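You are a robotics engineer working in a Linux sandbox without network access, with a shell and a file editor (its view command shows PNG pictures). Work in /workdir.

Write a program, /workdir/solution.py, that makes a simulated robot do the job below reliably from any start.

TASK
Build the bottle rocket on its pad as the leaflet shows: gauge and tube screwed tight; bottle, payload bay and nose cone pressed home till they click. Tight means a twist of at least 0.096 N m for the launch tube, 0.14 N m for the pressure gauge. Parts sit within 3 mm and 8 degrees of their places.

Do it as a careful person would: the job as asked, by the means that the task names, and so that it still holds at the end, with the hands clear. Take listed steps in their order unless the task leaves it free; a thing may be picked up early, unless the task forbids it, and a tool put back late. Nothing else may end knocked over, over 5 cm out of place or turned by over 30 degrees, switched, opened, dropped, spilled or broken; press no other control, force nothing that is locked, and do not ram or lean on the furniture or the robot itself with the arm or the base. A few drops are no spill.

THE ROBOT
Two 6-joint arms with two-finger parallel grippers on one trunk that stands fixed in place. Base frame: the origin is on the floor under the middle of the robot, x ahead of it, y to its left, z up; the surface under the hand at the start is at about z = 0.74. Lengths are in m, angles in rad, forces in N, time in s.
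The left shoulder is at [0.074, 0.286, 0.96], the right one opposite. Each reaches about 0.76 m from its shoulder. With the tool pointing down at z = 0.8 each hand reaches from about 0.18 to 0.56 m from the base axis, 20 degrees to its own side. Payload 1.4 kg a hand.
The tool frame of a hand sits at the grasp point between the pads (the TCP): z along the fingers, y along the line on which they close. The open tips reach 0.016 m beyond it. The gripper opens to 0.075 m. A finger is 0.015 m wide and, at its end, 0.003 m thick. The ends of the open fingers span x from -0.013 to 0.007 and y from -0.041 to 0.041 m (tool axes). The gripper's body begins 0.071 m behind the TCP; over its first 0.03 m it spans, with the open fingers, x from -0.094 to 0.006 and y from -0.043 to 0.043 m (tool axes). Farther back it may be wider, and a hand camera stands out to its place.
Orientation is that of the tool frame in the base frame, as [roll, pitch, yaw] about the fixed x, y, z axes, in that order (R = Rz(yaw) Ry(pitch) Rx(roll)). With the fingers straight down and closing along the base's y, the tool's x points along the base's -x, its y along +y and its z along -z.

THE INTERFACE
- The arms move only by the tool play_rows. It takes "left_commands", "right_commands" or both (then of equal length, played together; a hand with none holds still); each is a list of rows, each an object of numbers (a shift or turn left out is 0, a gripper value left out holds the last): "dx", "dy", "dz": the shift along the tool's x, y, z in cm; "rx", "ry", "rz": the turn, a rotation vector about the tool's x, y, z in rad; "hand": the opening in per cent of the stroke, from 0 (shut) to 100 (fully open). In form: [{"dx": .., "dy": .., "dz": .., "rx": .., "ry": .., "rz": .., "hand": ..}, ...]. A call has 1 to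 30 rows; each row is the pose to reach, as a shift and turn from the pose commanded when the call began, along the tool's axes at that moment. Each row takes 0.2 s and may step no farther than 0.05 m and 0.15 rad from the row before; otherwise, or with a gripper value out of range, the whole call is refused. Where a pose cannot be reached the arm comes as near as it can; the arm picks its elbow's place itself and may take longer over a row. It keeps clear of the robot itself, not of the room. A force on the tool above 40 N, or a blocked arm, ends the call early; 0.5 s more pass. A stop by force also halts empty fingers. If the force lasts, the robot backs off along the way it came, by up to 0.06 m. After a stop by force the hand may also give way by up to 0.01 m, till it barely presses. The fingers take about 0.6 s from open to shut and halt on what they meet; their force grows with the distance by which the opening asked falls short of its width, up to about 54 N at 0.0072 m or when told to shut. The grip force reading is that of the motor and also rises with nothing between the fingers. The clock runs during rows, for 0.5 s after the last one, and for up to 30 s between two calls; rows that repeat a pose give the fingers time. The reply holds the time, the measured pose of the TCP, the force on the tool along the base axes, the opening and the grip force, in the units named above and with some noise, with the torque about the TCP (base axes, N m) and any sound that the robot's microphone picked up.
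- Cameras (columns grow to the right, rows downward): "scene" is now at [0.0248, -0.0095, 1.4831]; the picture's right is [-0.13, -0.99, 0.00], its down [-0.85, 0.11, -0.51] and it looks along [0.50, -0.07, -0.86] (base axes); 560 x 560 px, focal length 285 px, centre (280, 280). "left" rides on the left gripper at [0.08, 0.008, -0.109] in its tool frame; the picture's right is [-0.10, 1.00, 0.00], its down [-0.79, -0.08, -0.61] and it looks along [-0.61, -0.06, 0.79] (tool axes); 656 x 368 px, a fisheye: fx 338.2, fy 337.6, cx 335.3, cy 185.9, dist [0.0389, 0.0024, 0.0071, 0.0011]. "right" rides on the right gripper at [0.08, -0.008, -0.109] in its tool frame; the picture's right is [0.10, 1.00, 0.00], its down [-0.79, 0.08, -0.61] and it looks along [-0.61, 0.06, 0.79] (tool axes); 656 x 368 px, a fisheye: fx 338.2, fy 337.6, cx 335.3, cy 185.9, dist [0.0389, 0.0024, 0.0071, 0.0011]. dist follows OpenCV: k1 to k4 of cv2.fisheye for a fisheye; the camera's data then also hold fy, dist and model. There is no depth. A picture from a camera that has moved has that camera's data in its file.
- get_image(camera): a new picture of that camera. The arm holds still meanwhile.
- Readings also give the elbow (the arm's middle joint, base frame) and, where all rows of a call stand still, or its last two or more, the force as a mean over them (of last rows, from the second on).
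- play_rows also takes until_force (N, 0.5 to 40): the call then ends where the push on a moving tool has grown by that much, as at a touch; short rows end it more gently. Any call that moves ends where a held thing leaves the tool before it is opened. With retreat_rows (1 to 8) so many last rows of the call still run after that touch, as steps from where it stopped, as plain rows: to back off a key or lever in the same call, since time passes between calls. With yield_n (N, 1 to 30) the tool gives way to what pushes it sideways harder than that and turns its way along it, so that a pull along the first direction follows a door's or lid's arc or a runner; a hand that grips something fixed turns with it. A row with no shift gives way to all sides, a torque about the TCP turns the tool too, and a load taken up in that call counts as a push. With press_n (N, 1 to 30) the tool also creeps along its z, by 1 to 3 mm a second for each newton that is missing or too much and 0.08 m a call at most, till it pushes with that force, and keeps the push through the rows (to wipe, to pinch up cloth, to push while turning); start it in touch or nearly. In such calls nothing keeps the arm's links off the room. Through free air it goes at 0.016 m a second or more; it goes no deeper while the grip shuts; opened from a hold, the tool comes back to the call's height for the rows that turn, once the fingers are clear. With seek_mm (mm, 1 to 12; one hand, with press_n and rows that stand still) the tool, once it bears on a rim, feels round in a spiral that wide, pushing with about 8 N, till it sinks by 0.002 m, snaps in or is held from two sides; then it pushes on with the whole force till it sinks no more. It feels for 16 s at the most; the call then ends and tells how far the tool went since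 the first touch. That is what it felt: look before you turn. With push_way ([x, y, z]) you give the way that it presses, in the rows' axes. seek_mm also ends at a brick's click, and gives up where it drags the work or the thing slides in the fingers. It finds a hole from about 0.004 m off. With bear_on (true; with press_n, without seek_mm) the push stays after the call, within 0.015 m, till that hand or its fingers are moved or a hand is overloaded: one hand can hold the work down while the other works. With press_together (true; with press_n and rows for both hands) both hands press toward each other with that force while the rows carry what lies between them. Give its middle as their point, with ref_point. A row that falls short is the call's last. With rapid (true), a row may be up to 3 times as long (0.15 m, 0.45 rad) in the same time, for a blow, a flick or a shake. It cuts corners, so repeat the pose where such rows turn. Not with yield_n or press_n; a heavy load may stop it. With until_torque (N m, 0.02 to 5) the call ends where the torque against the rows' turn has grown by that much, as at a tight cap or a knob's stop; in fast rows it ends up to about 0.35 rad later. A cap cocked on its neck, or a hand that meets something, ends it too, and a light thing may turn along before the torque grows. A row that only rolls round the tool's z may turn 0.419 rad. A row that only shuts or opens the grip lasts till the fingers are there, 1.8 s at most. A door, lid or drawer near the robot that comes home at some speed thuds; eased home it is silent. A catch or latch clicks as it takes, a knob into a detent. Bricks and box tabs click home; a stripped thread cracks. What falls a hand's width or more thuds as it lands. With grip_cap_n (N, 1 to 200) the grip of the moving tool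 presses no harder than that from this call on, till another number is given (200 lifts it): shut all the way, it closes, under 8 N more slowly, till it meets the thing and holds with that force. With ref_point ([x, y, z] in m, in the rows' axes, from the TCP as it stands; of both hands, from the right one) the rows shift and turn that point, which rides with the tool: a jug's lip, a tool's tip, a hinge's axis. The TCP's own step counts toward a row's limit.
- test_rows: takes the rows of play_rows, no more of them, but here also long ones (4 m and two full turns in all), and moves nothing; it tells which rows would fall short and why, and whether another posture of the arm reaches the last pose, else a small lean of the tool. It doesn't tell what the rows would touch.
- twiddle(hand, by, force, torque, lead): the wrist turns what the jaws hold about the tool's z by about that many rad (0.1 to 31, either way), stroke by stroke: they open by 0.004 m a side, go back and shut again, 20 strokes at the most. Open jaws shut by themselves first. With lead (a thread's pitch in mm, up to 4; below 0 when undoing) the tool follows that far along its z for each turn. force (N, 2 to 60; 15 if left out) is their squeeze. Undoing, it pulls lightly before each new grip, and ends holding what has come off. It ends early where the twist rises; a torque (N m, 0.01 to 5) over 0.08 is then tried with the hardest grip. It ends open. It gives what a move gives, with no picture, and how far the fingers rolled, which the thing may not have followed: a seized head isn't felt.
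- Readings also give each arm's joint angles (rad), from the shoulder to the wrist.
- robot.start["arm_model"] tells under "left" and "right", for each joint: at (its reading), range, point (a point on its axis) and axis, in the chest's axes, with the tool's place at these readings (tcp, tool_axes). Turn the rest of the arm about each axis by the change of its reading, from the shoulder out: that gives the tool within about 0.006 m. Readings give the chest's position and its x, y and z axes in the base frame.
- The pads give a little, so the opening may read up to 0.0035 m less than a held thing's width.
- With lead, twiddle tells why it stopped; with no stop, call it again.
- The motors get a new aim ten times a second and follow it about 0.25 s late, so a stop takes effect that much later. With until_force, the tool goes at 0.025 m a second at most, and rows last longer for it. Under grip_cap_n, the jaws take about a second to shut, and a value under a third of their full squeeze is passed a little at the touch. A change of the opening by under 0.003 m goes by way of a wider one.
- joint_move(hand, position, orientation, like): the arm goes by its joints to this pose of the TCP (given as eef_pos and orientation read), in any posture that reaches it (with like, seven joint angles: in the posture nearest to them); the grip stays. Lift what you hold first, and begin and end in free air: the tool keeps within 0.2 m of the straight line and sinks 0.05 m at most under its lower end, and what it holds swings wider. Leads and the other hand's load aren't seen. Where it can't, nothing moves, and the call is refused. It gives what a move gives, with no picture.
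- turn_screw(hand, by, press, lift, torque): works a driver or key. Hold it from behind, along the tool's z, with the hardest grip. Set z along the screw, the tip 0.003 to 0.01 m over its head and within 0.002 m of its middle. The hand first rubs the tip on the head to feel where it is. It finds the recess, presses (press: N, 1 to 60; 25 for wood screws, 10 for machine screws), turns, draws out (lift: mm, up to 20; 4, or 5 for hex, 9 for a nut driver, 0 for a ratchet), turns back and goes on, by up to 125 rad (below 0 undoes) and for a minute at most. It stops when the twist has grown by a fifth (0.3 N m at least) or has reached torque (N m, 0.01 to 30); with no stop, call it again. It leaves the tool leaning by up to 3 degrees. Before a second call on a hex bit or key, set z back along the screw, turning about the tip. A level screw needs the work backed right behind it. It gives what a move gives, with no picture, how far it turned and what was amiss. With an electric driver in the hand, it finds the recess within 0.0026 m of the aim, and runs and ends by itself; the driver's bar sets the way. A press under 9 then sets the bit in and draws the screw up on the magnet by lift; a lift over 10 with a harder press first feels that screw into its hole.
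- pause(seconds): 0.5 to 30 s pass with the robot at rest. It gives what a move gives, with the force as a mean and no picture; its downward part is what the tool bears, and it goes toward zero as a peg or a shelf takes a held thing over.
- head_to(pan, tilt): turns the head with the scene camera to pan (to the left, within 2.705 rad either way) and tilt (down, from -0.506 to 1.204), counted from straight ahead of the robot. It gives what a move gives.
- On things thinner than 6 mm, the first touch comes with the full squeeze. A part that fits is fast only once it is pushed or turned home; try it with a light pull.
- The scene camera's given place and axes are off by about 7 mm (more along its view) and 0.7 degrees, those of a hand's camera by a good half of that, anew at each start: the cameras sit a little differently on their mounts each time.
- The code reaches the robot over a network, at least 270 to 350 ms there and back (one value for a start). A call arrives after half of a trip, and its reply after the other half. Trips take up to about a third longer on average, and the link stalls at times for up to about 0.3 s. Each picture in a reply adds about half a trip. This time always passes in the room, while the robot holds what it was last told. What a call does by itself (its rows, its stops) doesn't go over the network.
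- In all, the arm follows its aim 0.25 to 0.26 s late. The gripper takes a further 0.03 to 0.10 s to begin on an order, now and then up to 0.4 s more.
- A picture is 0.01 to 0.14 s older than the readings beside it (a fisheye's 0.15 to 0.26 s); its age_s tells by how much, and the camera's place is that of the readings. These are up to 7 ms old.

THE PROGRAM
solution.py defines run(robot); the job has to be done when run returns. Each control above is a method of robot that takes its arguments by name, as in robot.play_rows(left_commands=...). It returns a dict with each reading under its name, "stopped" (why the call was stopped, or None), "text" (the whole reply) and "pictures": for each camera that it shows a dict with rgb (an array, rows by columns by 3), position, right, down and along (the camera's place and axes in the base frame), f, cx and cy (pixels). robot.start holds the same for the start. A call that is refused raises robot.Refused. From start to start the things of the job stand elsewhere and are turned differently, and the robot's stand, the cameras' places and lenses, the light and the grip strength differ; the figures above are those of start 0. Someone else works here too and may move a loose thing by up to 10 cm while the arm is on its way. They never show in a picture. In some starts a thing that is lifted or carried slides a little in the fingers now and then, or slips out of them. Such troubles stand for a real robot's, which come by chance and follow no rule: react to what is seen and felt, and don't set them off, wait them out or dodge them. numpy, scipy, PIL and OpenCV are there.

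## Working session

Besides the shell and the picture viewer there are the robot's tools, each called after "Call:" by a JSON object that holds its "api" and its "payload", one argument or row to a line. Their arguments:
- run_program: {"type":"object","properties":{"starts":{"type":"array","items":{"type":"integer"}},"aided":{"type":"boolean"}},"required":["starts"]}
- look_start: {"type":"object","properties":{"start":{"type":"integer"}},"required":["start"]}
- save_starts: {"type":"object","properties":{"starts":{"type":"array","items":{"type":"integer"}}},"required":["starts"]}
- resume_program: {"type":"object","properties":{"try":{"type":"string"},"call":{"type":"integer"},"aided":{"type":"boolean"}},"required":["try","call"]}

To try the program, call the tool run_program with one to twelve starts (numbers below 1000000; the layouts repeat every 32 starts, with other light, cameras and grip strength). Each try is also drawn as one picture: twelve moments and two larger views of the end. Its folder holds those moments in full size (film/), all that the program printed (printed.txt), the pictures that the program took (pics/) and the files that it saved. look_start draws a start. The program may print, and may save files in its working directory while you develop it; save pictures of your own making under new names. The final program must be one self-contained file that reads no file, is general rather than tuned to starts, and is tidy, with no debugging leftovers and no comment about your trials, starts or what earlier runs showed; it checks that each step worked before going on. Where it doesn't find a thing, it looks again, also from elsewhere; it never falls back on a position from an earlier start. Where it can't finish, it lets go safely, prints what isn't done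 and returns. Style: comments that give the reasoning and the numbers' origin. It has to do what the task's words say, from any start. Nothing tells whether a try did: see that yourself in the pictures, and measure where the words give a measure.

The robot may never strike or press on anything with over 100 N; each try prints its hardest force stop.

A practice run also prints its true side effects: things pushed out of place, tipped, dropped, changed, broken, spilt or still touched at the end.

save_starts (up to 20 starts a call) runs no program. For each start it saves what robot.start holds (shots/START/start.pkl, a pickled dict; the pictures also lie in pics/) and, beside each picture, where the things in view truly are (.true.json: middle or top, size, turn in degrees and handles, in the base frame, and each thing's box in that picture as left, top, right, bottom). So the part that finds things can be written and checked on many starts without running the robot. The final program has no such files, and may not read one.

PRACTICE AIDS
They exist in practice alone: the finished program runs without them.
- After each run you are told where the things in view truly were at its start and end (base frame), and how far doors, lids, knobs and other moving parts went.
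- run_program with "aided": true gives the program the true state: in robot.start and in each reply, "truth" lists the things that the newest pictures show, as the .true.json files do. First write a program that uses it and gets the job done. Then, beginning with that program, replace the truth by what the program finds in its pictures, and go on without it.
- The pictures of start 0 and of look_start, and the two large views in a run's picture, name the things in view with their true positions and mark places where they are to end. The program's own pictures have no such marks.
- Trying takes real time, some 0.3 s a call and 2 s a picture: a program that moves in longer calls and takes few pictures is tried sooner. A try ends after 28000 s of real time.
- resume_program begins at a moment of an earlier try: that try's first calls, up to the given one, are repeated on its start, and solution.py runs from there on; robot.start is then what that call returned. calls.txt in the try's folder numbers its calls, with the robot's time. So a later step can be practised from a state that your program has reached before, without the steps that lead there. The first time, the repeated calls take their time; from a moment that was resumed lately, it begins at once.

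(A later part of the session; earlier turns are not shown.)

View /workdir/v/a.png

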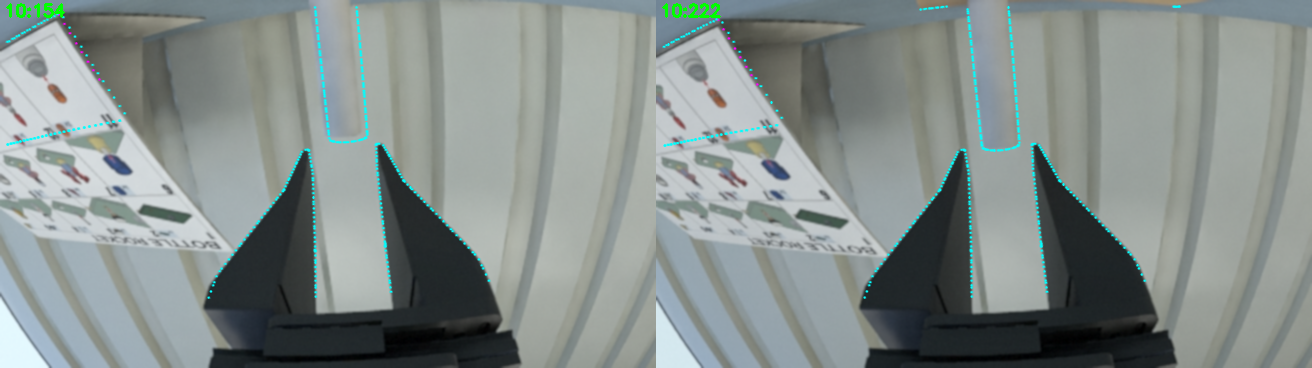

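```bash
cd /workdir && wc -l src/*.py && cat src/l_hands.py
```

```text
   141 src/a_base.py
   164 src/b_shape.py
   127 src/c_parts.py
    71 src/d_arm_model.py
   189 src/e_world.py
   257 src/f_view.py
   415 src/g_sight.py
   154 src/h_space.py
   122 src/i_arm.py
   377 src/j_plan.py
   148 src/k_scout.py
   315 src/l_hands.py
   343 src/m_job.py
  2823 total


# ---------------------------------------------------------------------------
# Taking, lowering, turning and letting go
# ---------------------------------------------------------------------------

@dataclass
class Seat:
    """The place that a thing is to take: at local on a base, or in the room if there is none."""
    thing: Thing
    base: Thing
    local: np.ndarray
    fit: Fit
    aside: np.ndarray = 0       # where it is being tried, counted from where it seems to be

    def pose(self):
        return self.base.pose() @ self.local if self.base else self.local

    def there(self):
        """The thing's pose, counted from the seat."""
        return inv(self.pose()) @ self.thing.pose()

    def height(self):
        return self.there()[2, 3]

    def tool(self, height):
        """Where the tool is when the thing that it holds is so high over the seat."""
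        T = shifted(self.pose() @ frame(height * UP), self.aside) @ inv(self.thing.local)
        near = unit(np.cross(T[:3, 1], UP))
        return shifted(T, self.fit.short * near * np.sign(near @ (shoulder(self.thing.parent.side) - T[:3, 3])))

    def haunts(self):
        """Poses on the base in which a thing that is missed may turn up: home, or caught on the mouth."""
        poses = [shifted(self.local, height * UP) for height in (0, self.fit.mouth) if self.base]
        if self.base and self.thing.kind == 'seal':     # it cants, and jams with its low side on the tube
            poses += [self.local @ frame((self.fit.mouth - 0.004) * UP, rot(22 * DEG * level(a * DEG)))
                      @ frame(-self.thing.shape.centre) for a in range(0, 360, 45)]
        return poses

    def guesses(self):
        """Offsets at which to try the thing: a sunflower spiral, whose points lie evenly a play apart."""
        return [0.75 * self.fit.play * math.sqrt(k) * level(2.4 * k) for k in range(12)]


class Hands(Scout):
    def __init__(self, robot):
        super().__init__(robot)
        self.grip = None    # the grip that was taken last
        for thing in self.parts['tube'], *self.world.fins:
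            thing.seat = Seat(thing, thing.parent, thing.local, INTO_RACK)

    def held(self):
        return next((thing for thing in self.world.things if thing.parent in self.arms), None)

    @staticmethod
    def holds(arm, grip):
        """Whether the fingers have stopped where the thing's width should stop them."""
        return abs(arm.gap - grip.width) < min(0.003, 0.6 * grip.width)

    def take(self, thing, arm, grip, spin):
        """Close the hand on a thing. It is looked at on the way, as it may have been moved."""
        planned = thing.pose()

        def aim(back, up=0):
            return shifted(spun(thing.pose(), spin) @ grip.pose @ frame([0, 0, -back]), up * UP)

        # Fingers that stand on the table can't be steered, so the hand is brought in line above it.
        balls = placed(aim(0), hand_balls(grip.opening))
        over = max(self.world.ground(thing.place()) + 0.0045 - (balls[:, 2] - balls[:, 3]).min(), 0)
        arm.opening = grip.opening
        self.travel(arm, aim(grip.back))
        for back in (grip.back, 0):
            self.look(arm, thing)
            if thing.parent not in self.arms and self.world.scores.get(thing, 1) < (0.1 if thing.parent else 0.2):
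                self.doubt(thing)
                raise Trouble(f'the {thing.kind} is not where it was')
            if norm(offset(planned, thing.pose()) / six(15, 15, 15, 20, 20, 20)) > 1:
                raise Trouble(f'the {thing.kind} has moved')
            if back:
                arm.settle(aim(back), 0.002, 0.004, 2)
                arm.line(aim(0.012, over))
                arm.trim(aim(0.012, over))
            arm.settle(aim(0, over), pace=0.004)
        if over > 0.003:
            arm.press(aim(0), thing.place(), 2.5)      # the table sets the height better than the joints can
        elif over > 0.001:
            arm.line(aim(0, -over / 2), 0.004)
        self.shut(thing, arm, grip, spin)

    def take_in_place(self, seat, angle):
        """Take hold of a part where it sits. Returns the arm, and how much of angle it can turn it by."""
        arm, grip, spin, part = Router(self.world, seat.thing).swing(angle)
        self.take(seat.thing, arm, grip, spin)
        seat.local, seat.aside = spun(seat.local, heading(seat.there()[:3, 0])), 0
        return arm, part

    def doubt(self, thing):
        """Have a thing sought anew, unless it is in a hand or part of the rocket."""
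        if thing.known() and thing.parent not in self.arms and not thing.built:
            thing.missed_at += [thing.middle()] * (thing.parent is None)
            self.world.lose(thing)

    def shut(self, thing, arm, grip, spin):
        arm.grip(grip.shut, SQUEEZE[thing.kind])
        note(f'gap {arm.gap * 1e3:.1f}') #DEV
        thing.touched, arm.heard = True, ''
        if not self.holds(arm, grip):
            self.release(arm, grip)
            self.doubt(thing)
            raise Trouble(f'the {thing.kind} is not well between the fingers')
        # The pads centre the thing between them and square it to their faces.
        seen, meant = inv(arm.tool) @ spun(thing.pose(), spin), inv(grip.pose)
        point = carry(meant, grip.point)
        local = shifted(swung(meant, point, rot_y(offset(meant, seen)[4])),
                        (carry(seen, grip.point) - point) * [1, 0, 1])
        for rider in self.world.things:
            if rider.parent is thing:
                rider.local = frame(R=rot_z(-spin)) @ rider.local
        thing.put(arm, local, six(1, 0.4, 1, 0.7, 2, 0.7), point)
        self.grip = grip

    @staticmethod
    def release(arm, grip):
        arm.grip(grip.opening)
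        arm.line(arm.tool @ frame([0, 0, -grip.back]), 0.012)

    def rake(self, thing):
        """Draw a part nearer with the fingertips, which reach farther out than they can grip."""
        upright = thing.parent is None and lean(thing.pose()) < COCKED
        hook = upright and thing.kind in HOLLOWS and Router(self.world, thing).hook()
        if not hook:
            self.doubt(thing)
            raise Trouble(f'no way to bring the {thing.kind} to its place')
        arm, tool, pull = hook
        note(f'=== rake {thing.kind}') #DEV
        arm.opening = 0
        self.travel(arm, shifted(thing.pose() @ tool, 0.02 * UP))
        for height in (0.02, 0.01):
            self.look(arm, thing)
            arm.settle(shifted(thing.pose() @ tool, height * UP))
        # Sent 5 mm too low, the tips bear on the part with some 2 N.
        start = shifted(thing.pose() @ tool, -0.005 * UP)
        arm.line(start, 0.004)
        arm.follow(arm.reach([shifted(start, k * pull) for k in np.linspace(0, 1, 8)]), 0.006)
        arm.line(shifted(arm.tool, 0.04 * UP))
        self.world.lose(thing)

    def hand_over(self, thing, tool, grip, spin):
        """Hold a thing out at a pose of the tool, and take it from there with the other hand."""
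        giver, held_by = thing.parent, self.grip
        self.travel(giver, tool)
        self.watch(thing)
        self.take(thing, self.other(giver), grip, spin)
        self.release(giver, held_by)
        self.park(giver)
        self.watch(thing)

    def watch(self, thing, base=None):
        """Look at a held thing, and at its base. It may have slid up or down the pads, or tipped."""
        arm, grip, before = thing.parent, self.grip, thing.local
        gone = not self.holds(arm, grip)
        if not gone:
            up = arm.tool[2, :3]
            thing.blur(six(0.2, 0.1, 0.6, 0.1, 0.7, 0.1), carry(thing.local, grip.point),
                       rot_y(math.atan2(up[0], up[2])))
            self.look_closely(thing, *[base] * bool(base))
            # The fingers don't close on the seal's going, so only the pictures tell of that.
            slid = norm(carry(grip.pose @ thing.local, grip.point) - grip.point)
            gone = thing.kind == 'seal' and (self.world.scores.get(thing, 1) < 0.13 or slid > 0.01)
        if gone:
            self.world.lose(thing)
            self.release(arm, grip)
            raise Trouble(f'the {thing.kind} is no longer between the fingers')
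        if base and self.world.scores.get(base, 1) < UNSEEN:
            if self.world.scores.get(self.parts['pad'], 1) < SEEN:
                self.doubt(self.parts['pad'])
            raise Trouble(f'the {base.kind} is not where it was')
        if base and base.built and lean(base.local) > COCKED:
            raise Trouble(f'the {base.kind} has been cocked')
        if base and (self.world.scores.get(thing, 1) < 0.1 or norm(offset(before, thing.local)[3:]) > 10 * DEG):
            raise Trouble(f'the {thing.kind} does not sit in the hand as it did')

    def lift(self, thing, height=LIFT):
        """Lift a held thing; if it is still on its seat, then until it is clear of that."""
        arm, seat = thing.parent, thing.seat
        if seat and norm(seat.there()[:2, 3]) < 0.025:
            height = max(height, seat.fit.clear + HOVER - seat.height())
        arm.line(shifted(arm.tool, (height + 2 * SAG) * UP), 0.01)
        self.watch(thing)

    def lower(self, seat):
        """Bring a held thing over its seat and down into it. Where it meets a rim, it is lifted
        off and tried a little to one side: the joints stick too much for it to be rubbed in."""
        thing, fit, arm = seat.thing, seat.fit, seat.thing.parent
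        arm.heard = ''
        self.travel(arm, seat.tool(fit.clear + HOVER))
        self.watch(thing, seat.base)
        thing.seat = seat
        start = fit.gate() + 0.0115
        for height in np.linspace(fit.clear + 0.014, start, 2 + int((fit.clear - fit.gate()) / 0.02)):
            arm.line(seat.tool(height))
            arm.trim(seat.tool(height), 0.7)
        if seat.base:
            down = (fit.rests - seat.height()) * UP
            self.lend_an_eye(arm, thing, [down, down - self.grip.back * arm.tool[:3, 2], 0.02 * UP])
        for seat.aside in seat.guesses():
            sunk = self.sink(seat, start) and self.press_down(seat)
            if seat.base and seat.base.built:
                seat.base.blur(six(0.7, 0.7, 0.2, 0.3, 0.3, 4))     # rubbing may have dragged it round
            if sunk or not seat.base or self.has_clicked(seat):
                return
            # On turning back, the joints' friction swallows 8 to 14 mm of the command.
            arm.line(seat.tool(start + 0.015), 0.01)
            arm.line(seat.tool(start))
            # Meeting the rim may have pushed it askew.
            thing.blur(six(1, 0.1, 1.5, 0.3, 4, 0.3), carry(thing.local, self.grip.point))
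        raise Trouble(f'the {thing.kind} does not go in')

    def sink(self, seat, asked):
        """Lower a thing from the height to which it has been sent, for as long as it follows, and steer
        its foot to the seat's axis on the way. Returns whether it has got past the mouth.

        The steps are even, since each change of pace shifts the sticking joints by up to 2 mm."""
        thing, fit, arm = seat.thing, seat.fit, seat.thing.parent
        behind = 0
        note(f'aligned {thing.kind} aside', seat.aside * 1e3) #DEV
        for i in itertools.count():
            if i in (0, 2) and seat.base:
                self.watch(thing, seat.base)
            before = seat.height()
            if before < fit.rests + 0.001:
                break
            step = 0.008 if before < fit.mouth - 0.004 else np.clip(2 * fit.play, 0.0018, 0.004)
            step = min(step, before - fit.rests + 0.001)
            asked -= step
            arm.line(seat.tool(asked), 0.006)
            height = seat.height()
            aim = seat.tool(height)
            note(f'  to {asked * 1e3:.1f} h {height * 1e3:.1f} off', (thing.place() - (aim @ thing.local)[:3, 3])[:2] * 1e3, offset(aim, arm.tool)[3:] / DEG, 'F', arm.force, arm.heard) #DEV
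            if (seat.base and fit.mouth - 0.015 < height < fit.gate() + 0.002
                    and norm(carry(aim, thing.local[:3, 3]) - thing.place()) > 0.0045):
                return False        # it is sliding down the outside
            # In free air, too, the hand sticks now and then for up to 7 mm of the command. So falling
            # behind counts only at heights where there is something to meet.
            may_meet = thing.kind != 'seal' and (height < fit.mouth + 0.003 or abs(height - fit.gate()) < 0.003)
            behind = max(behind + step - (before - height), 0) * may_meet
            if before - height < 0.4 * step and (behind > 0.006 or height - asked > 0.014):
                break
            if behind < 0.0035 and before > fit.mouth - 0.001:
                # Each step lands some 0.5 mm astray, so ever less is made of a single miss.
                arm.trim(aim, max(0.8 - 0.15 * i, 0.35) * np.array([1, 1, 0, 0.5, 0.5, 0.5]), thing.place())
        return seat.height() < max(fit.mouth - 0.003, fit.rests + 0.003)

    def press_down(self, seat):
        """Press a thing on for as long as it gives. Returns whether it has gone all the way."""
        thing, fit, arm = seat.thing, seat.fit, seat.thing.parent
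        for _ in range(10):
            before = seat.height()
            force = fit.push if before < fit.rests + 0.002 else fit.shove
            if force:
                arm.press(seat.tool(before), thing.place(), force)
                note(f'  press h {seat.height() * 1e3:.1f} off', offset(seat.tool(seat.height()), arm.tool) / six(*[1] * 6), 'F', arm.force, arm.heard) #DEV
            if seat.height() > before - 0.0015:
                break
        return self.click_home(seat) if fit.snaps else not fit.shove or seat.height() < fit.rests + 0.004

    @staticmethod
    def has_clicked(seat):
        """Whether the part that is held over a seat has been heard to snap into it."""
        return seat and seat.fit.snaps and 'snap' in seat.thing.parent.heard

    def click_home(self, seat):
        """Press a part ever harder until it has clicked and is down. Returns whether it is.

        A pull would tell nothing: the rocket stands loose on its tube and would come along."""
        thing, arm = seat.thing, seat.thing.parent
        for force in (11, 16, 22):
            if seat.height() > 0.012 or self.has_clicked(seat) and seat.height() < 0.0015:
                break
            arm.press(seat.tool(seat.height()), thing.place(), force)
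            note(f'  click {force} h {seat.height() * 1e3:.1f} F', arm.force, arm.heard) #DEV
        return seat.height() < (0.006 if self.has_clicked(seat) else 0.002)

    def let_go(self, seat):
        """Open the hand, draw it back, and see where the thing has come to rest."""
        arm = seat.thing.parent
        arm.ease()
        self.leave(seat)
        self.draw_back(arm, seat.thing)

    def draw_back(self, arm, thing):
        arm.line(arm.tool @ frame([0, 0, -self.grip.back]), 0.012)
        self.look_closely(thing)

    def leave(self, seat):
        """Open the hand. The thing is taken to stay upright over its seat, turned as it was held."""
        there = seat.there()
        seat.thing.parent.grip(self.grip.opening)
        if seat.base:
            shift, sigma = np.clip(there[2, 3], 0, 0.006) / 2 * UP, six(0.8, 0.8, 4, 1.5, 1.5, 1.5)
        else:
            shift, sigma = seat.local[:3, :3] @ there[:3, 3] * [1, 1, 0], six(2, 2, 0.1, 0, 0, 2)
        seat.thing.put(seat.base, spun(shifted(seat.local, shift), heading(there[:3, 0])), sigma)

    @staticmethod
    def arc(arm, start, axis, angle, sink=0.0):
        """The joint readings that swing the tool from start about the z of axis, sinking on the way."""
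        shares = np.linspace(0, 1, int(abs(angle) / 0.05) + 2)[1:]
        return arm.reach([shifted(swung(start, axis[:3, 3], rot(axis[:3, 2] * angle * k)), -sink * k * UP)
                          for k in shares])

    @staticmethod
    def turned(start, end, about):
        """The turn about the upright from one pose to another; it is taken to be near about."""
        return wrap(heading((end @ inv(start))[:3, 0]) - about) + about
```

```bash
cd /workdir && cat src/k_scout.py
```

```text
# ---------------------------------------------------------------------------
# Looking and moving about
# ---------------------------------------------------------------------------

class Scout:
    def __init__(self, robot):
        self.robot = robot
        self.world = World(robot.start, functools.partial(Arm, robot))
        self.arms, self.parts = self.world.arms, self.world.parts

    def look(self, arm, *focus, widely=False):
        picture = self.robot.get_image(camera=arm.name)['pictures'][arm.name]
        return self.world.study(picture, arm.camera, focus, widely)

    def look_closely(self, *focus):
        """Look with each hand that is out over the table. The view from the side has the last word."""
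        scores, views = {}, []
        for arm in sorted(self.arms, key=lambda arm: arm is not focus[0].parent):
            if not arm.parked:
                views.append(self.look(arm, *focus))
                scores.update({t: max(s, scores.get(t, -1)) for t, s in self.world.scores.items()})
        self.world.scores = scores
        return views

    def other(self, arm):
        return self.arms[self.arms[0] is arm]

    def look_from_above(self):
        for arm in self.arms:
            self.park(arm)
        picture = self.robot.get_image(camera='scene')['pictures']['scene']
        self.world.head.local = camera_pose(picture)
        return self.world.study(picture, self.world.head_camera)

    def travel(self, arm, T):
        """Go to T by a clear way, the other arm having made room."""
        self.park(self.other(arm))
        self.move(arm, T)

    def move(self, arm, T):
        if arm.adrift:
            arm.take_bearings()
        space = Space(self.world, arm, loaded=True)
        gap = max(arm.gap, arm.opening)
        q = space.path(arm.reach([T])[0], gap)
        arm.lead = np.array([0, 0, SAG, 0, 0, 0])
        if not arm.follow(q, np.clip(0.005 + 1.2 * space.clearance(q, gap), 0.008, 0.045)):
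            raise Trouble(f'the {arm.name} arm was stopped: {arm.stopped}')

    def park(self, arm):
        if not arm.parked and not any(thing.parent is arm for thing in self.world.things):
            self.move(arm, self.post(arm, 65, 0.27, 1.0, 10, 65))
            arm.parked = True

    @staticmethod
    def post(arm, bearing, out, z, tilt, facing):
        """A pose by bearing and distance from the shoulder; degrees count to the arm's own side."""
        place = shoulder(arm.side) + out * level(arm.side * bearing * DEG)
        return frame([*place[:2], z], pointing(arm.side * facing * DEG, tilt * DEG))

    def lend_an_eye(self, arm, thing, moves):
        """Bring the other hand's camera to where it sees a held thing's foot across the view of
        the holding hand, which tells depth poorly. It leaves room for some moves of that hand."""
        helper, foot = self.other(arm), thing.place()
        way, far, dip, aside, tilt = np.array(list(itertools.product(
            np.arange(0, 360, 15) * DEG, (0.2, 0.25, 0.3, 0.36), np.array([15, 25, 35, 45]) * DEG,
            np.array([-35, 0, 35]) * DEG, np.array([10, 22, 34, 46]) * DEG))).T
        rays = np.cos(dip)[:, None] * level(way) - np.sin(dip)[:, None] * UP
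        tools = frame(foot - far[:, None] * rays, pointing(way + aside, tilt)) @ frame(-helper.camera.local[:3, 3])
        x, y, z = np.einsum('nij,ni->jn', (tools @ helper.camera.local)[:, :3, :3], rays)
        across, down = abs(np.arctan2(x, z)) / DEG, np.arctan2(y, z) / DEG
        # The fingers fill the middle of the picture's lower half.
        shown = (across < 38) & (down > -20) & (down < np.where(across > 26, 8, -9))
        q = helper.solve(tools)
        able = shown & (slack(q) > 0.15)
        rays, far, tools, q = rays[able], far[able], tools[able], q[able]
        if not len(q):
            return
        space = Space(self.world, helper)
        space.other = np.vstack([space.other + [*move, 0] for move in (np.zeros(3), *moves)])
        worth = norm(np.cross(rays, unit(foot - arm.camera.place()))) / (far + 0.1)
        bodies = arm.bodies(helper.camera) + [(t.shape, t.pose(), t) for t in self.world.things
                                              if t.known() and t is not thing]
        points, best = carry(thing.pose(), thing.shape.skin), []
        for i in np.argsort(-worth):
            if len(best) < 25 and space.clearance(q[i:i + 1], helper.gap)[0] > 0.025:
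                eye = (tools[i] @ helper.camera.local)[:3, 3]
                hidden = cast(bodies, eye, unit(points - eye))[0] < norm(points - eye) - 0.003
                best.append((worth[i] * (1 - hidden.mean()), i))
        for worth, i in sorted(best)[:-4:-1]:
            with contextlib.suppress(Trouble):
                note(f'helper worth {worth:.1f} far {far[i]}') #DEV
                return self.move(helper, tools[i])

    def survey(self):
        """Find everything. Seeing the same things from many postures also tells the arms' errors."""
        world = self.world
        self.polls = {} #DEV
        self.robot.head_to(pan=0, tilt=0.95)
        views = [self.look_from_above()]
        for arm, post in itertools.product(self.arms, SURVEY):
            for kind in LANDMARKS:
                if not self.parts[kind].found:
                    world.find(self.parts[kind], views[-1:], SURE, fallen=False)
            self.travel(arm, self.post(arm, *post))
            views.append(self.look(arm, widely=True))
        # What shows surely is placed first, so that no doubtful thing can take its place.
        things = [self.parts[kind] for kind in TELLTALES if kind not in ('tube', 'fin')]
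        for needed, fallen in (SURE, False), (SEEN, True), (SEEN / 2, False):
            for thing in things:
                if needed == SURE or not thing.found:
                    world.find(thing, views, needed, fallen)
                    self.polls[thing.kind] = world.polls #DEV

    def seek(self, thing):
        """Find a thing, if it has been lost sight of: from above, then from ever more sides.
        Whatever else is missing is sought along with it."""
        if thing.known():
            return
        note(f'=== seek {thing.kind}') #DEV
        views = [self.look_from_above()]
        last = thing.last_place if thing.last_place is not None else self.parts['pad'].place()
        posts = sorted(((arm, self.post(arm, *post)) for arm in self.arms for post in SURVEY),
                       key=lambda p: norm(carry(p[1], [-0.08, 0, 0.2]) - last))
        for arm, T in posts:
            try:
                self.travel(arm, shifted(T, 0.02 * UP))
            except Trouble:
                continue
            views.append(self.look(arm))
            # After setbacks it may be a look-alike that is found first, so more views are waited for.
            if len(views) % 2 == 0 or len(views) < 2 * min(self.world.setbacks, 5):
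                continue
            for lost in self.world.things:
                if not lost.found and lost.kind != 'rocket':
                    self.world.find(lost, views, np.interp(len(views), (3, 9, 13), (SURE, SEEN, 0.7 * SEEN)))
                    note('  find', lost.kind, self.world.polls, lost.parent and lost.parent.kind) #DEV
            if thing.known():
                return
        raise Trouble(f'the {thing.kind} is not to be seen')


SAG = 0.003
LANDMARKS = ('pad', 'rack', 'stand', 'can', 'collar', 'nose')
SURVEY = [(45, 0.2, 0.97, 0, 20), (15, 0.38, 0.97, 4, -60), (-30, 0.43, 0.97, 12, -55),
          (0, 0.36, 1.0, 28, -5), (-15, 0.32, 0.97, 0, 10), (-45, 0.2, 0.97, 0, 5)]
```

```bash
cd /workdir && cat src/m_job.py
```

```text
# ---------------------------------------------------------------------------
# The job
# ---------------------------------------------------------------------------

# The leaflet's steps: the part, its base, the height of its seat over the base's foot, and its fit.
# The squeezed seal rubs on the tube, and an arm that meets resistance gives way outward, which would
# roll the seal's near side up onto the tube's chamfer. So it is brought down 2 mm short.
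STEPS = [('gauge', 'stud', 0, Fit(0.0115, 0.0115, 0.0015, rests=0.006)),
         ('tube', 'socket', 0.004, Fit(0.016, 0.016, 0.0015, rests=0.006)),
         ('seal', 'tube', 0.016, Fit(0.079, 0.079, 0.001, rests=0.068, push=0, shove=0, short=0.002)),
         ('collar', 'tube', -0.004, Fit(0.028, 0.099, 0.0012)),
         ('can', 'collar', 0.038, Fit(0.008, 0.061, 0.0012)),
         *[('fin', 'can', 0, Fit(0.0443, 0.052, 0.0006, push=0, shove=3))] * 4,
         ('bottle', 'tube', 0.024, Fit(0.071, 0.073, 0.001, push=7, snaps=True)),
         ('bay', 'bottle', 0.117, Fit(0.022, 0.022, 0.001, push=7, snaps=True)),
         ('ballast', 'bay', 0.0245, Fit(0.008, 0.008, 0.0015, push=1)),
         ('chute', 'ballast', 0.013, Fit(0.005, 0.007, 0.0015, push=1)),
         ('nose', 'bay', 0.024, Fit(0.0086, 0.0475, 0.001, push=7, snaps=True))]
LATE_PARTS = ('bottle', 'bay', 'ballast', 'chute', 'nose')
PITCH = 0.002
THREADS = dict(gauge=0.4, tube=0.28)
ANY_TURN = np.arange(0, TURN, SPIN_STEP)


class Job(Hands):
    def work(self):
        self.survey()
        self.persist(self.look_ahead)
        for number, step in enumerate(STEPS):
            if done(self, number, step[0]): continue #DEV
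            mark(self) #DEV
            self.persist(self.add, *step)
            if step[0] in ('fin', 'bottle', 'nose') and not self.free_rails():
                self.persist(self.square_fins, (2 if step[0] == 'fin' else 4) * DEG)

    def persist(self, task, *arguments):
        for self.world.setbacks in range(10):
            try:
                return task(*arguments)
            except Trouble as trouble:
                note('TROUBLE', trouble) #DEV
                last = trouble
                with contextlib.suppress(Trouble):
                    self.recover()
        raise last

    def recover(self):
        """Get the hands free of whatever went wrong."""
        thing = self.held()
        if thing and (thing.built or thing.screwed or self.has_clicked(thing.seat)):
            self.let_go(thing.seat)
        elif thing:
            thing.parent.ease()
            self.lift(thing, 0)

    def add(self, kind, base_kind, height, fit):
        """Fetch a part and fit it."""
        base, held = self.parts[base_kind], self.held()
        # After setbacks a new grip may do better.
        if held and (held.kind != kind or self.world.setbacks % 3 == 2 or self.can_is_cocked()):
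            self.set_aside(held)
        self.rotate_can(0)
        thing = self.held() or self.parts.get(kind) or self.next_fin()
        note(f'=== {kind}') #DEV
        seat = thing.seat if thing.seat and thing.seat.base is base else None     # of an earlier attempt
        if seat and not thing.found and kind not in THREADS and not fit.snaps:
            with contextlib.suppress(Trouble):
                return self.check_seat(seat)
        self.seek(thing)
        if seat and thing.parent is base:
            low = seat.height() < fit.rests + 0.005
            if low and kind in THREADS:
                return self.screw(seat)
            if low and fit.snaps and self.world.setbacks % 4:
                self.take_in_place(seat, DEG)
                self.press_down(seat)
                return self.finish(seat)
            if self.shows_home(seat):
                return self.confirm(seat)

        def goals(router):
            if kind == 'fin':
                return ([router.station(base.pose() @ rail, base, fit) for rail in self.free_rails()]
                        + ([] if router.in_hand else self.turned_rails(router, fit)))
            return [router.station(base.pose() @ frame(height * UP), base, fit, ANY_TURN, kind in THREADS)]

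        thing.screwed = False
        seat = self.bring(thing, goals)
        return self.screw(seat) if kind in THREADS else self.finish(seat)

    def finish(self, seat):
        clicked = self.has_clicked(seat)
        self.let_go(seat)
        self.confirm(seat, clicked)

    def bring(self, thing, goals):
        """Take a thing to one of the stations that goals(router) gives, by way of other places if
        need be, and lower it there. Returns its seat; it is still held."""
        for _ in range(14):
            self.seek(self.parts['pad'])
            self.seek(thing)
            leg = self.next_leg(thing, goals)
            if leg.cost == np.inf:
                self.make_room(thing)
                continue
            note(f'leg {leg.cost:.1f} {leg.arm.name} tilt {math.degrees(math.acos(-leg.grip.pose[2, 2])):.0f}', 'goal' if leg.end is leg.goal else 'air' if leg.meeting else leg.end.pose[:3, 3] * 100) #DEV
            if leg.goal.turn:
                self.rotate_can(leg.goal.turn)
            elif thing.parent not in self.arms:
                self.take(thing, leg.arm, leg.grip, leg.taken_at)
                self.lift(thing)
            elif leg.meeting:
                self.hand_over(thing, *leg.meeting)
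            else:
                base, pose = leg.end.base, spun(leg.end.pose, leg.left_at)
                seat = Seat(thing, base, inv(base.pose()) @ pose if base else pose, leg.end.fit)
                self.lower(seat)
                if leg.end is leg.goal:
                    return seat
                self.let_go(seat)
        raise Trouble(f'the {thing.kind} has been set down time and again')

    def next_leg(self, thing, goals):
        """Plan a thing's route. Odd grips are thought of only if the good ones won't do well."""
        router = Router(self.world, thing, self.grip if thing.parent in self.arms else None)
        leg = router.route(goals(router))
        if router.in_hand or leg.cost < 5 * LEG_COST:
            return leg
        router = Router(self.world, thing, odd=True)
        return min(leg, router.route(goals(router)), key=lambda leg: leg.cost)

    def loose_parts(self):
        return [t for t in self.world.things if t.found and t.parent is None and t.kind not in FURNITURE]

    def can_take(self, thing):
        return any(Router(self.world, thing, odd=odd).source().cost.min() < 8 for odd in (False, True))

    def make_room(self, thing):
        """Set aside a part that keeps the hands from a thing, or else draw the thing nearer."""
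        for other in sorted(self.loose_parts(), key=lambda t: norm(t.place() - thing.place()))[:5]:
            if other is not thing and not self.held():
                other.found = False
                helps = self.can_take(thing)
                other.found = True
                if helps and not self.can_take(thing) and self.can_take(other):
                    return self.set_aside(other)
        self.rake(thing)

    def look_ahead(self):
        """Set aside the parts that the finished rocket would shut in."""
        rocket = self.parts['rocket']
        for thing in filter(None, [self.held(), *self.loose_parts()]):
            rocket.found = True
            shut_in = thing.kind in LATE_PARTS and not self.can_take(thing)
            rocket.found = False
            if thing.parent in self.arms or shut_in and self.can_take(thing):
                self.set_aside(thing)

    def set_aside(self, thing):
        """Put a part well clear of the rocket, of the robot, and of the ways to the farthest parts."""
        note(f'=== aside {thing.kind}') #DEV
        avoid = [np.linspace(self.parts['socket'].place(), (0.15, 0, TABLE), 9)]
        avoid += [np.linspace(shoulder(np.sign(t.place()[1])), t.place(), 20)[8:]
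                  for t in self.loose_parts() if t is not thing and t.place()[0] > 0.62]

        def goals(router):
            stations = [station for more in router.relays() for station in more if not station.giver]
            for station in stations:
                apart = norm((np.vstack(avoid) - station.pose[:3, 3])[:, :2]).min()
                station.cost += 0 if station.base else (max(0.2 - apart, 0) / 0.03) ** 2
            return stations

        self.let_go(self.bring(thing, goals))

    def shows_home(self, seat):
        """Whether the last look found a thing in its seat: within the task's 3 mm, and upright."""
        there = seat.there()
        note(f'home? {seat.thing.kind}', there[:3, 3] * 1e3, 'lean %.1f' % (lean(there) / DEG), 'score %.2f' % self.world.scores.get(seat.thing, np.nan)) #DEV
        return self.world.scores.get(seat.thing, 0) > 0.13 and abs(there[2, 3]) < 0.003 and lean(there) < COCKED

    def confirm(self, seat, felt=False):
        """Count a part as built if it has been felt to be fast in its seat, or shows there.
        If it doesn't at once, each hand in turn goes to have a better look."""
        thing, lookouts, views = seat.thing, list(self.arms), []
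        while not (self.shows_home(seat) or felt):
            if not lookouts:
                self.doubt(thing)
                if not thing.found:
                    self.world.find(thing, views, 0.4)
                    note('  find', thing.kind, self.world.polls, thing.parent and thing.parent.kind) #DEV
                raise Trouble(f'the {thing.kind} does not sit in its place')
            self.lend_an_eye(lookouts.pop(), thing, [])
            views += self.look_closely(thing)
        thing.put(seat.base, spun(seat.local, heading(seat.there()[:3, 0])), six(0.4, 0.4, 0.6, 0.4, 0.4, 1))
        thing.built = True

    def check_seat(self, seat):
        """See whether a part that is not in a hand has dropped into its seat."""
        thing = seat.thing
        thing.put(seat.base, seat.local, six(0.8, 0.8, 3, 1.5, 1.5, 1.5))
        thing.found = True
        self.world.scores.pop(thing, None)
        self.confirm(seat)

    def screw(self, seat):
        """Turn a part clockwise, stroke by stroke, until two strokes running find it tight."""
        thing = seat.thing
        note(f'=== screw {thing.kind}') #DEV
        thing.screwed = True
        if thing.parent in self.arms:
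            self.park(self.other(thing.parent))
            self.stroke(seat, self.room_to_turn(thing))
            self.let_go(seat)
            mark(self) #DEV
        arm, grip, spin, angle = Router(self.world, thing).swing(-TURN)
        self.take(thing, arm, grip, spin)
        total, was_tight = 0, False
        while True:
            went, tight = self.stroke(seat, angle)
            total -= went
            note(f'total {total / TURN:.2f}') #DEV
            self.leave(seat)
            if tight and was_tight or total > 5 * TURN:
                break
            was_tight = tight
            arm.follow(self.arc(arm, thing.pose() @ grip.pose, thing.pose(), -went), 0.02)
            self.look(arm, thing)
            note('height %.1f' % (1e3 * seat.height())) #DEV
            arm.settle(spun(thing.pose(), -went) @ grip.pose)
            self.shut(thing, arm, grip, -went)
        self.draw_back(arm, thing)
        if not tight:
            raise Trouble(f'the {thing.kind} does not get tight')
        self.confirm(seat, total > 1.2 * TURN)

    def stroke(self, seat, angle):
        """Turn a held part by up to angle. Returns how far it went, and whether it is tight."""
        arm, axis = seat.thing.parent, seat.base.pose()
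        start = shifted(arm.tool, -0.003 * UP)
        free = arm.follow(self.arc(arm, start, axis, angle, -angle / TURN * PITCH), 0.012, until_torque=0.15)
        went = stop = self.turned(start, arm.tool, angle / 2)
        note(f'stroke {went:.2f} of {angle:.2f} M', (arm.moment * 100), 'F', arm.force, 'lag %.0f' % (arm.roll_lag() * 1e3)) #DEV
        if free or arm.stopped == 'out of reach' and went < -0.3:
            return went, False
        arm.lead[3:] = 0
        aim, upright = went, -arm.tool[2, 2]
        while aim > max(angle - 0.1, stop - 0.7):
            aim -= 0.05 if arm.roll_lag() < 0.015 else 0.025
            arm.line(shifted(swung(start, axis[:3, 3], rot_z(aim)), aim / TURN * PITCH * UP))
            went = self.turned(start, arm.tool, angle / 2)
            note(f'  step {aim:.3f} {went:.3f} M', (arm.moment * 100), 'F', arm.force, 'lag %.0f' % (arm.roll_lag() * 1e3)) #DEV
            if arm.roll_lag() > 0.01 + 0.09 * THREADS[seat.thing.kind] * upright:
                return went, True
        return went, False

    def room_to_turn(self, thing):
        router = Router(self.world, thing, self.grip)
        costs = router.costs(spun(thing.pose(), -np.arange(1, 19) * SPIN_STEP), 0)[self.arms.index(thing.parent), :, -1]
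        return -SPIN_STEP * max(np.cumprod(costs < costs[0] + 2.5).sum(), 1)

    def free_rails(self):
        taken = [fin.local[:3, 3] for fin in self.world.fins if fin.built]
        return [rail for rail in RAILS if all(norm(rail[:3, 3] - p) > 0.02 for p in taken)]

    def next_fin(self):
        """One that has gone astray, else the nearest: its slot is then free for passing on the far ones."""
        return min((fin for fin in self.world.fins if not fin.built),
                   key=lambda fin: fin.place()[0] * (fin.known() and fin.parent is not self.parts['can']))

    def turned_rails(self, router, fit):
        """The stations that a fin could go to if the can, which is loose, were turned first."""
        can, rails = self.parts['can'], self.free_rails()
        saved, options = can.local, []
        askew = heading((inv(self.parts['pad'].pose()) @ can.pose())[:3, 0])
        for facing in np.arange(0, TURN, 15 * DEG) - askew:
            turn, rail = min(((wrap(facing - heading(rail[:3, 0])), rail) for rail in rails), key=lambda p: abs(p[0]))
            can.local = spun(saved, turn)
            station = router.station(can.pose() @ rail, can, fit)
            station.cost += 1 + 0.2 * abs(turn) + 0.3 * (abs(wrap(askew + turn, TURN / 4)) > 0.1)
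            station.turn = turn * (abs(turn) > 0.1)
            options.append(station)
        can.local = saved
        return options

    def can_is_cocked(self):
        return self.parts['can'].built and lean(self.parts['can'].local) > COCKED

    def rotate_can(self, angle):
        """Turn the can on the collar, and set it upright if it isn't."""
        can, collar, seat = self.parts['can'], self.parts['collar'], self.parts['can'].seat
        while (cocked := self.can_is_cocked()) or abs(angle) > 1.5 * DEG:
            note(f'turn can {angle / DEG:.0f} {cocked}') #DEV
            arm, part = self.take_in_place(seat, angle or DEG)
            if cocked:
                arm.settle(seat.tool(0.01))
                arm.press(seat.tool(0), can.place(), 3)
            start = arm.tool
            arm.follow(self.arc(arm, start, collar.pose(), part), 0.012)
            arm.settle(swung(start, collar.place(), rot_z(part)))
            angle -= self.turned(start, arm.tool, part)
            self.let_go(seat)
            self.confirm(seat)

    def square_fins(self, within):
        """See that the fins stand square to the pad, as the leaflet shows them. The can is loose, and
        whatever rubs on it turns it."""
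        can = self.parts['can']
        for _ in range(3):
            views = [self.look(arm, self.parts['pad']) for arm in self.arms if not arm.parked]
            turn = max(np.arange(-40, 50, 5) * DEG,
                       key=lambda a: self.world.poll(can, spun(can.pose(), a), views)[0] - 0.1 * abs(a))
            self.world.anchor(can, can.parent, spun(can.local, turn), six(0.4, 0.4, 0.6, 0.4, 0.4, 4), views)
            askew = wrap(heading((inv(self.parts['pad'].pose()) @ can.pose())[:3, 0]), TURN / 4)
            note(f'askew {askew / DEG:.1f}') #DEV
            if abs(askew) < within:
                return
            self.rotate_can(-askew)

    def wind_up(self):
        """Put down what is still held, and get the hands clear."""
        for _ in range(3):
            with contextlib.suppress(Trouble):
                self.recover()
                if self.held():
                    self.set_aside(self.held())
        for arm in self.arms:
            with contextlib.suppress(Trouble):
                self.park(arm)

    def missing(self):
        return [thing.kind for thing in self.world.things
                if thing.kind in HOLDS and not thing.built]


def run(robot):
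    job = Job(robot)
    try:
        job.work()
    except Trouble as trouble:
        print(f'Given up, because {trouble}. Not fitted: {", ".join(job.missing()) or "nothing"}.')
    job.wind_up()
```

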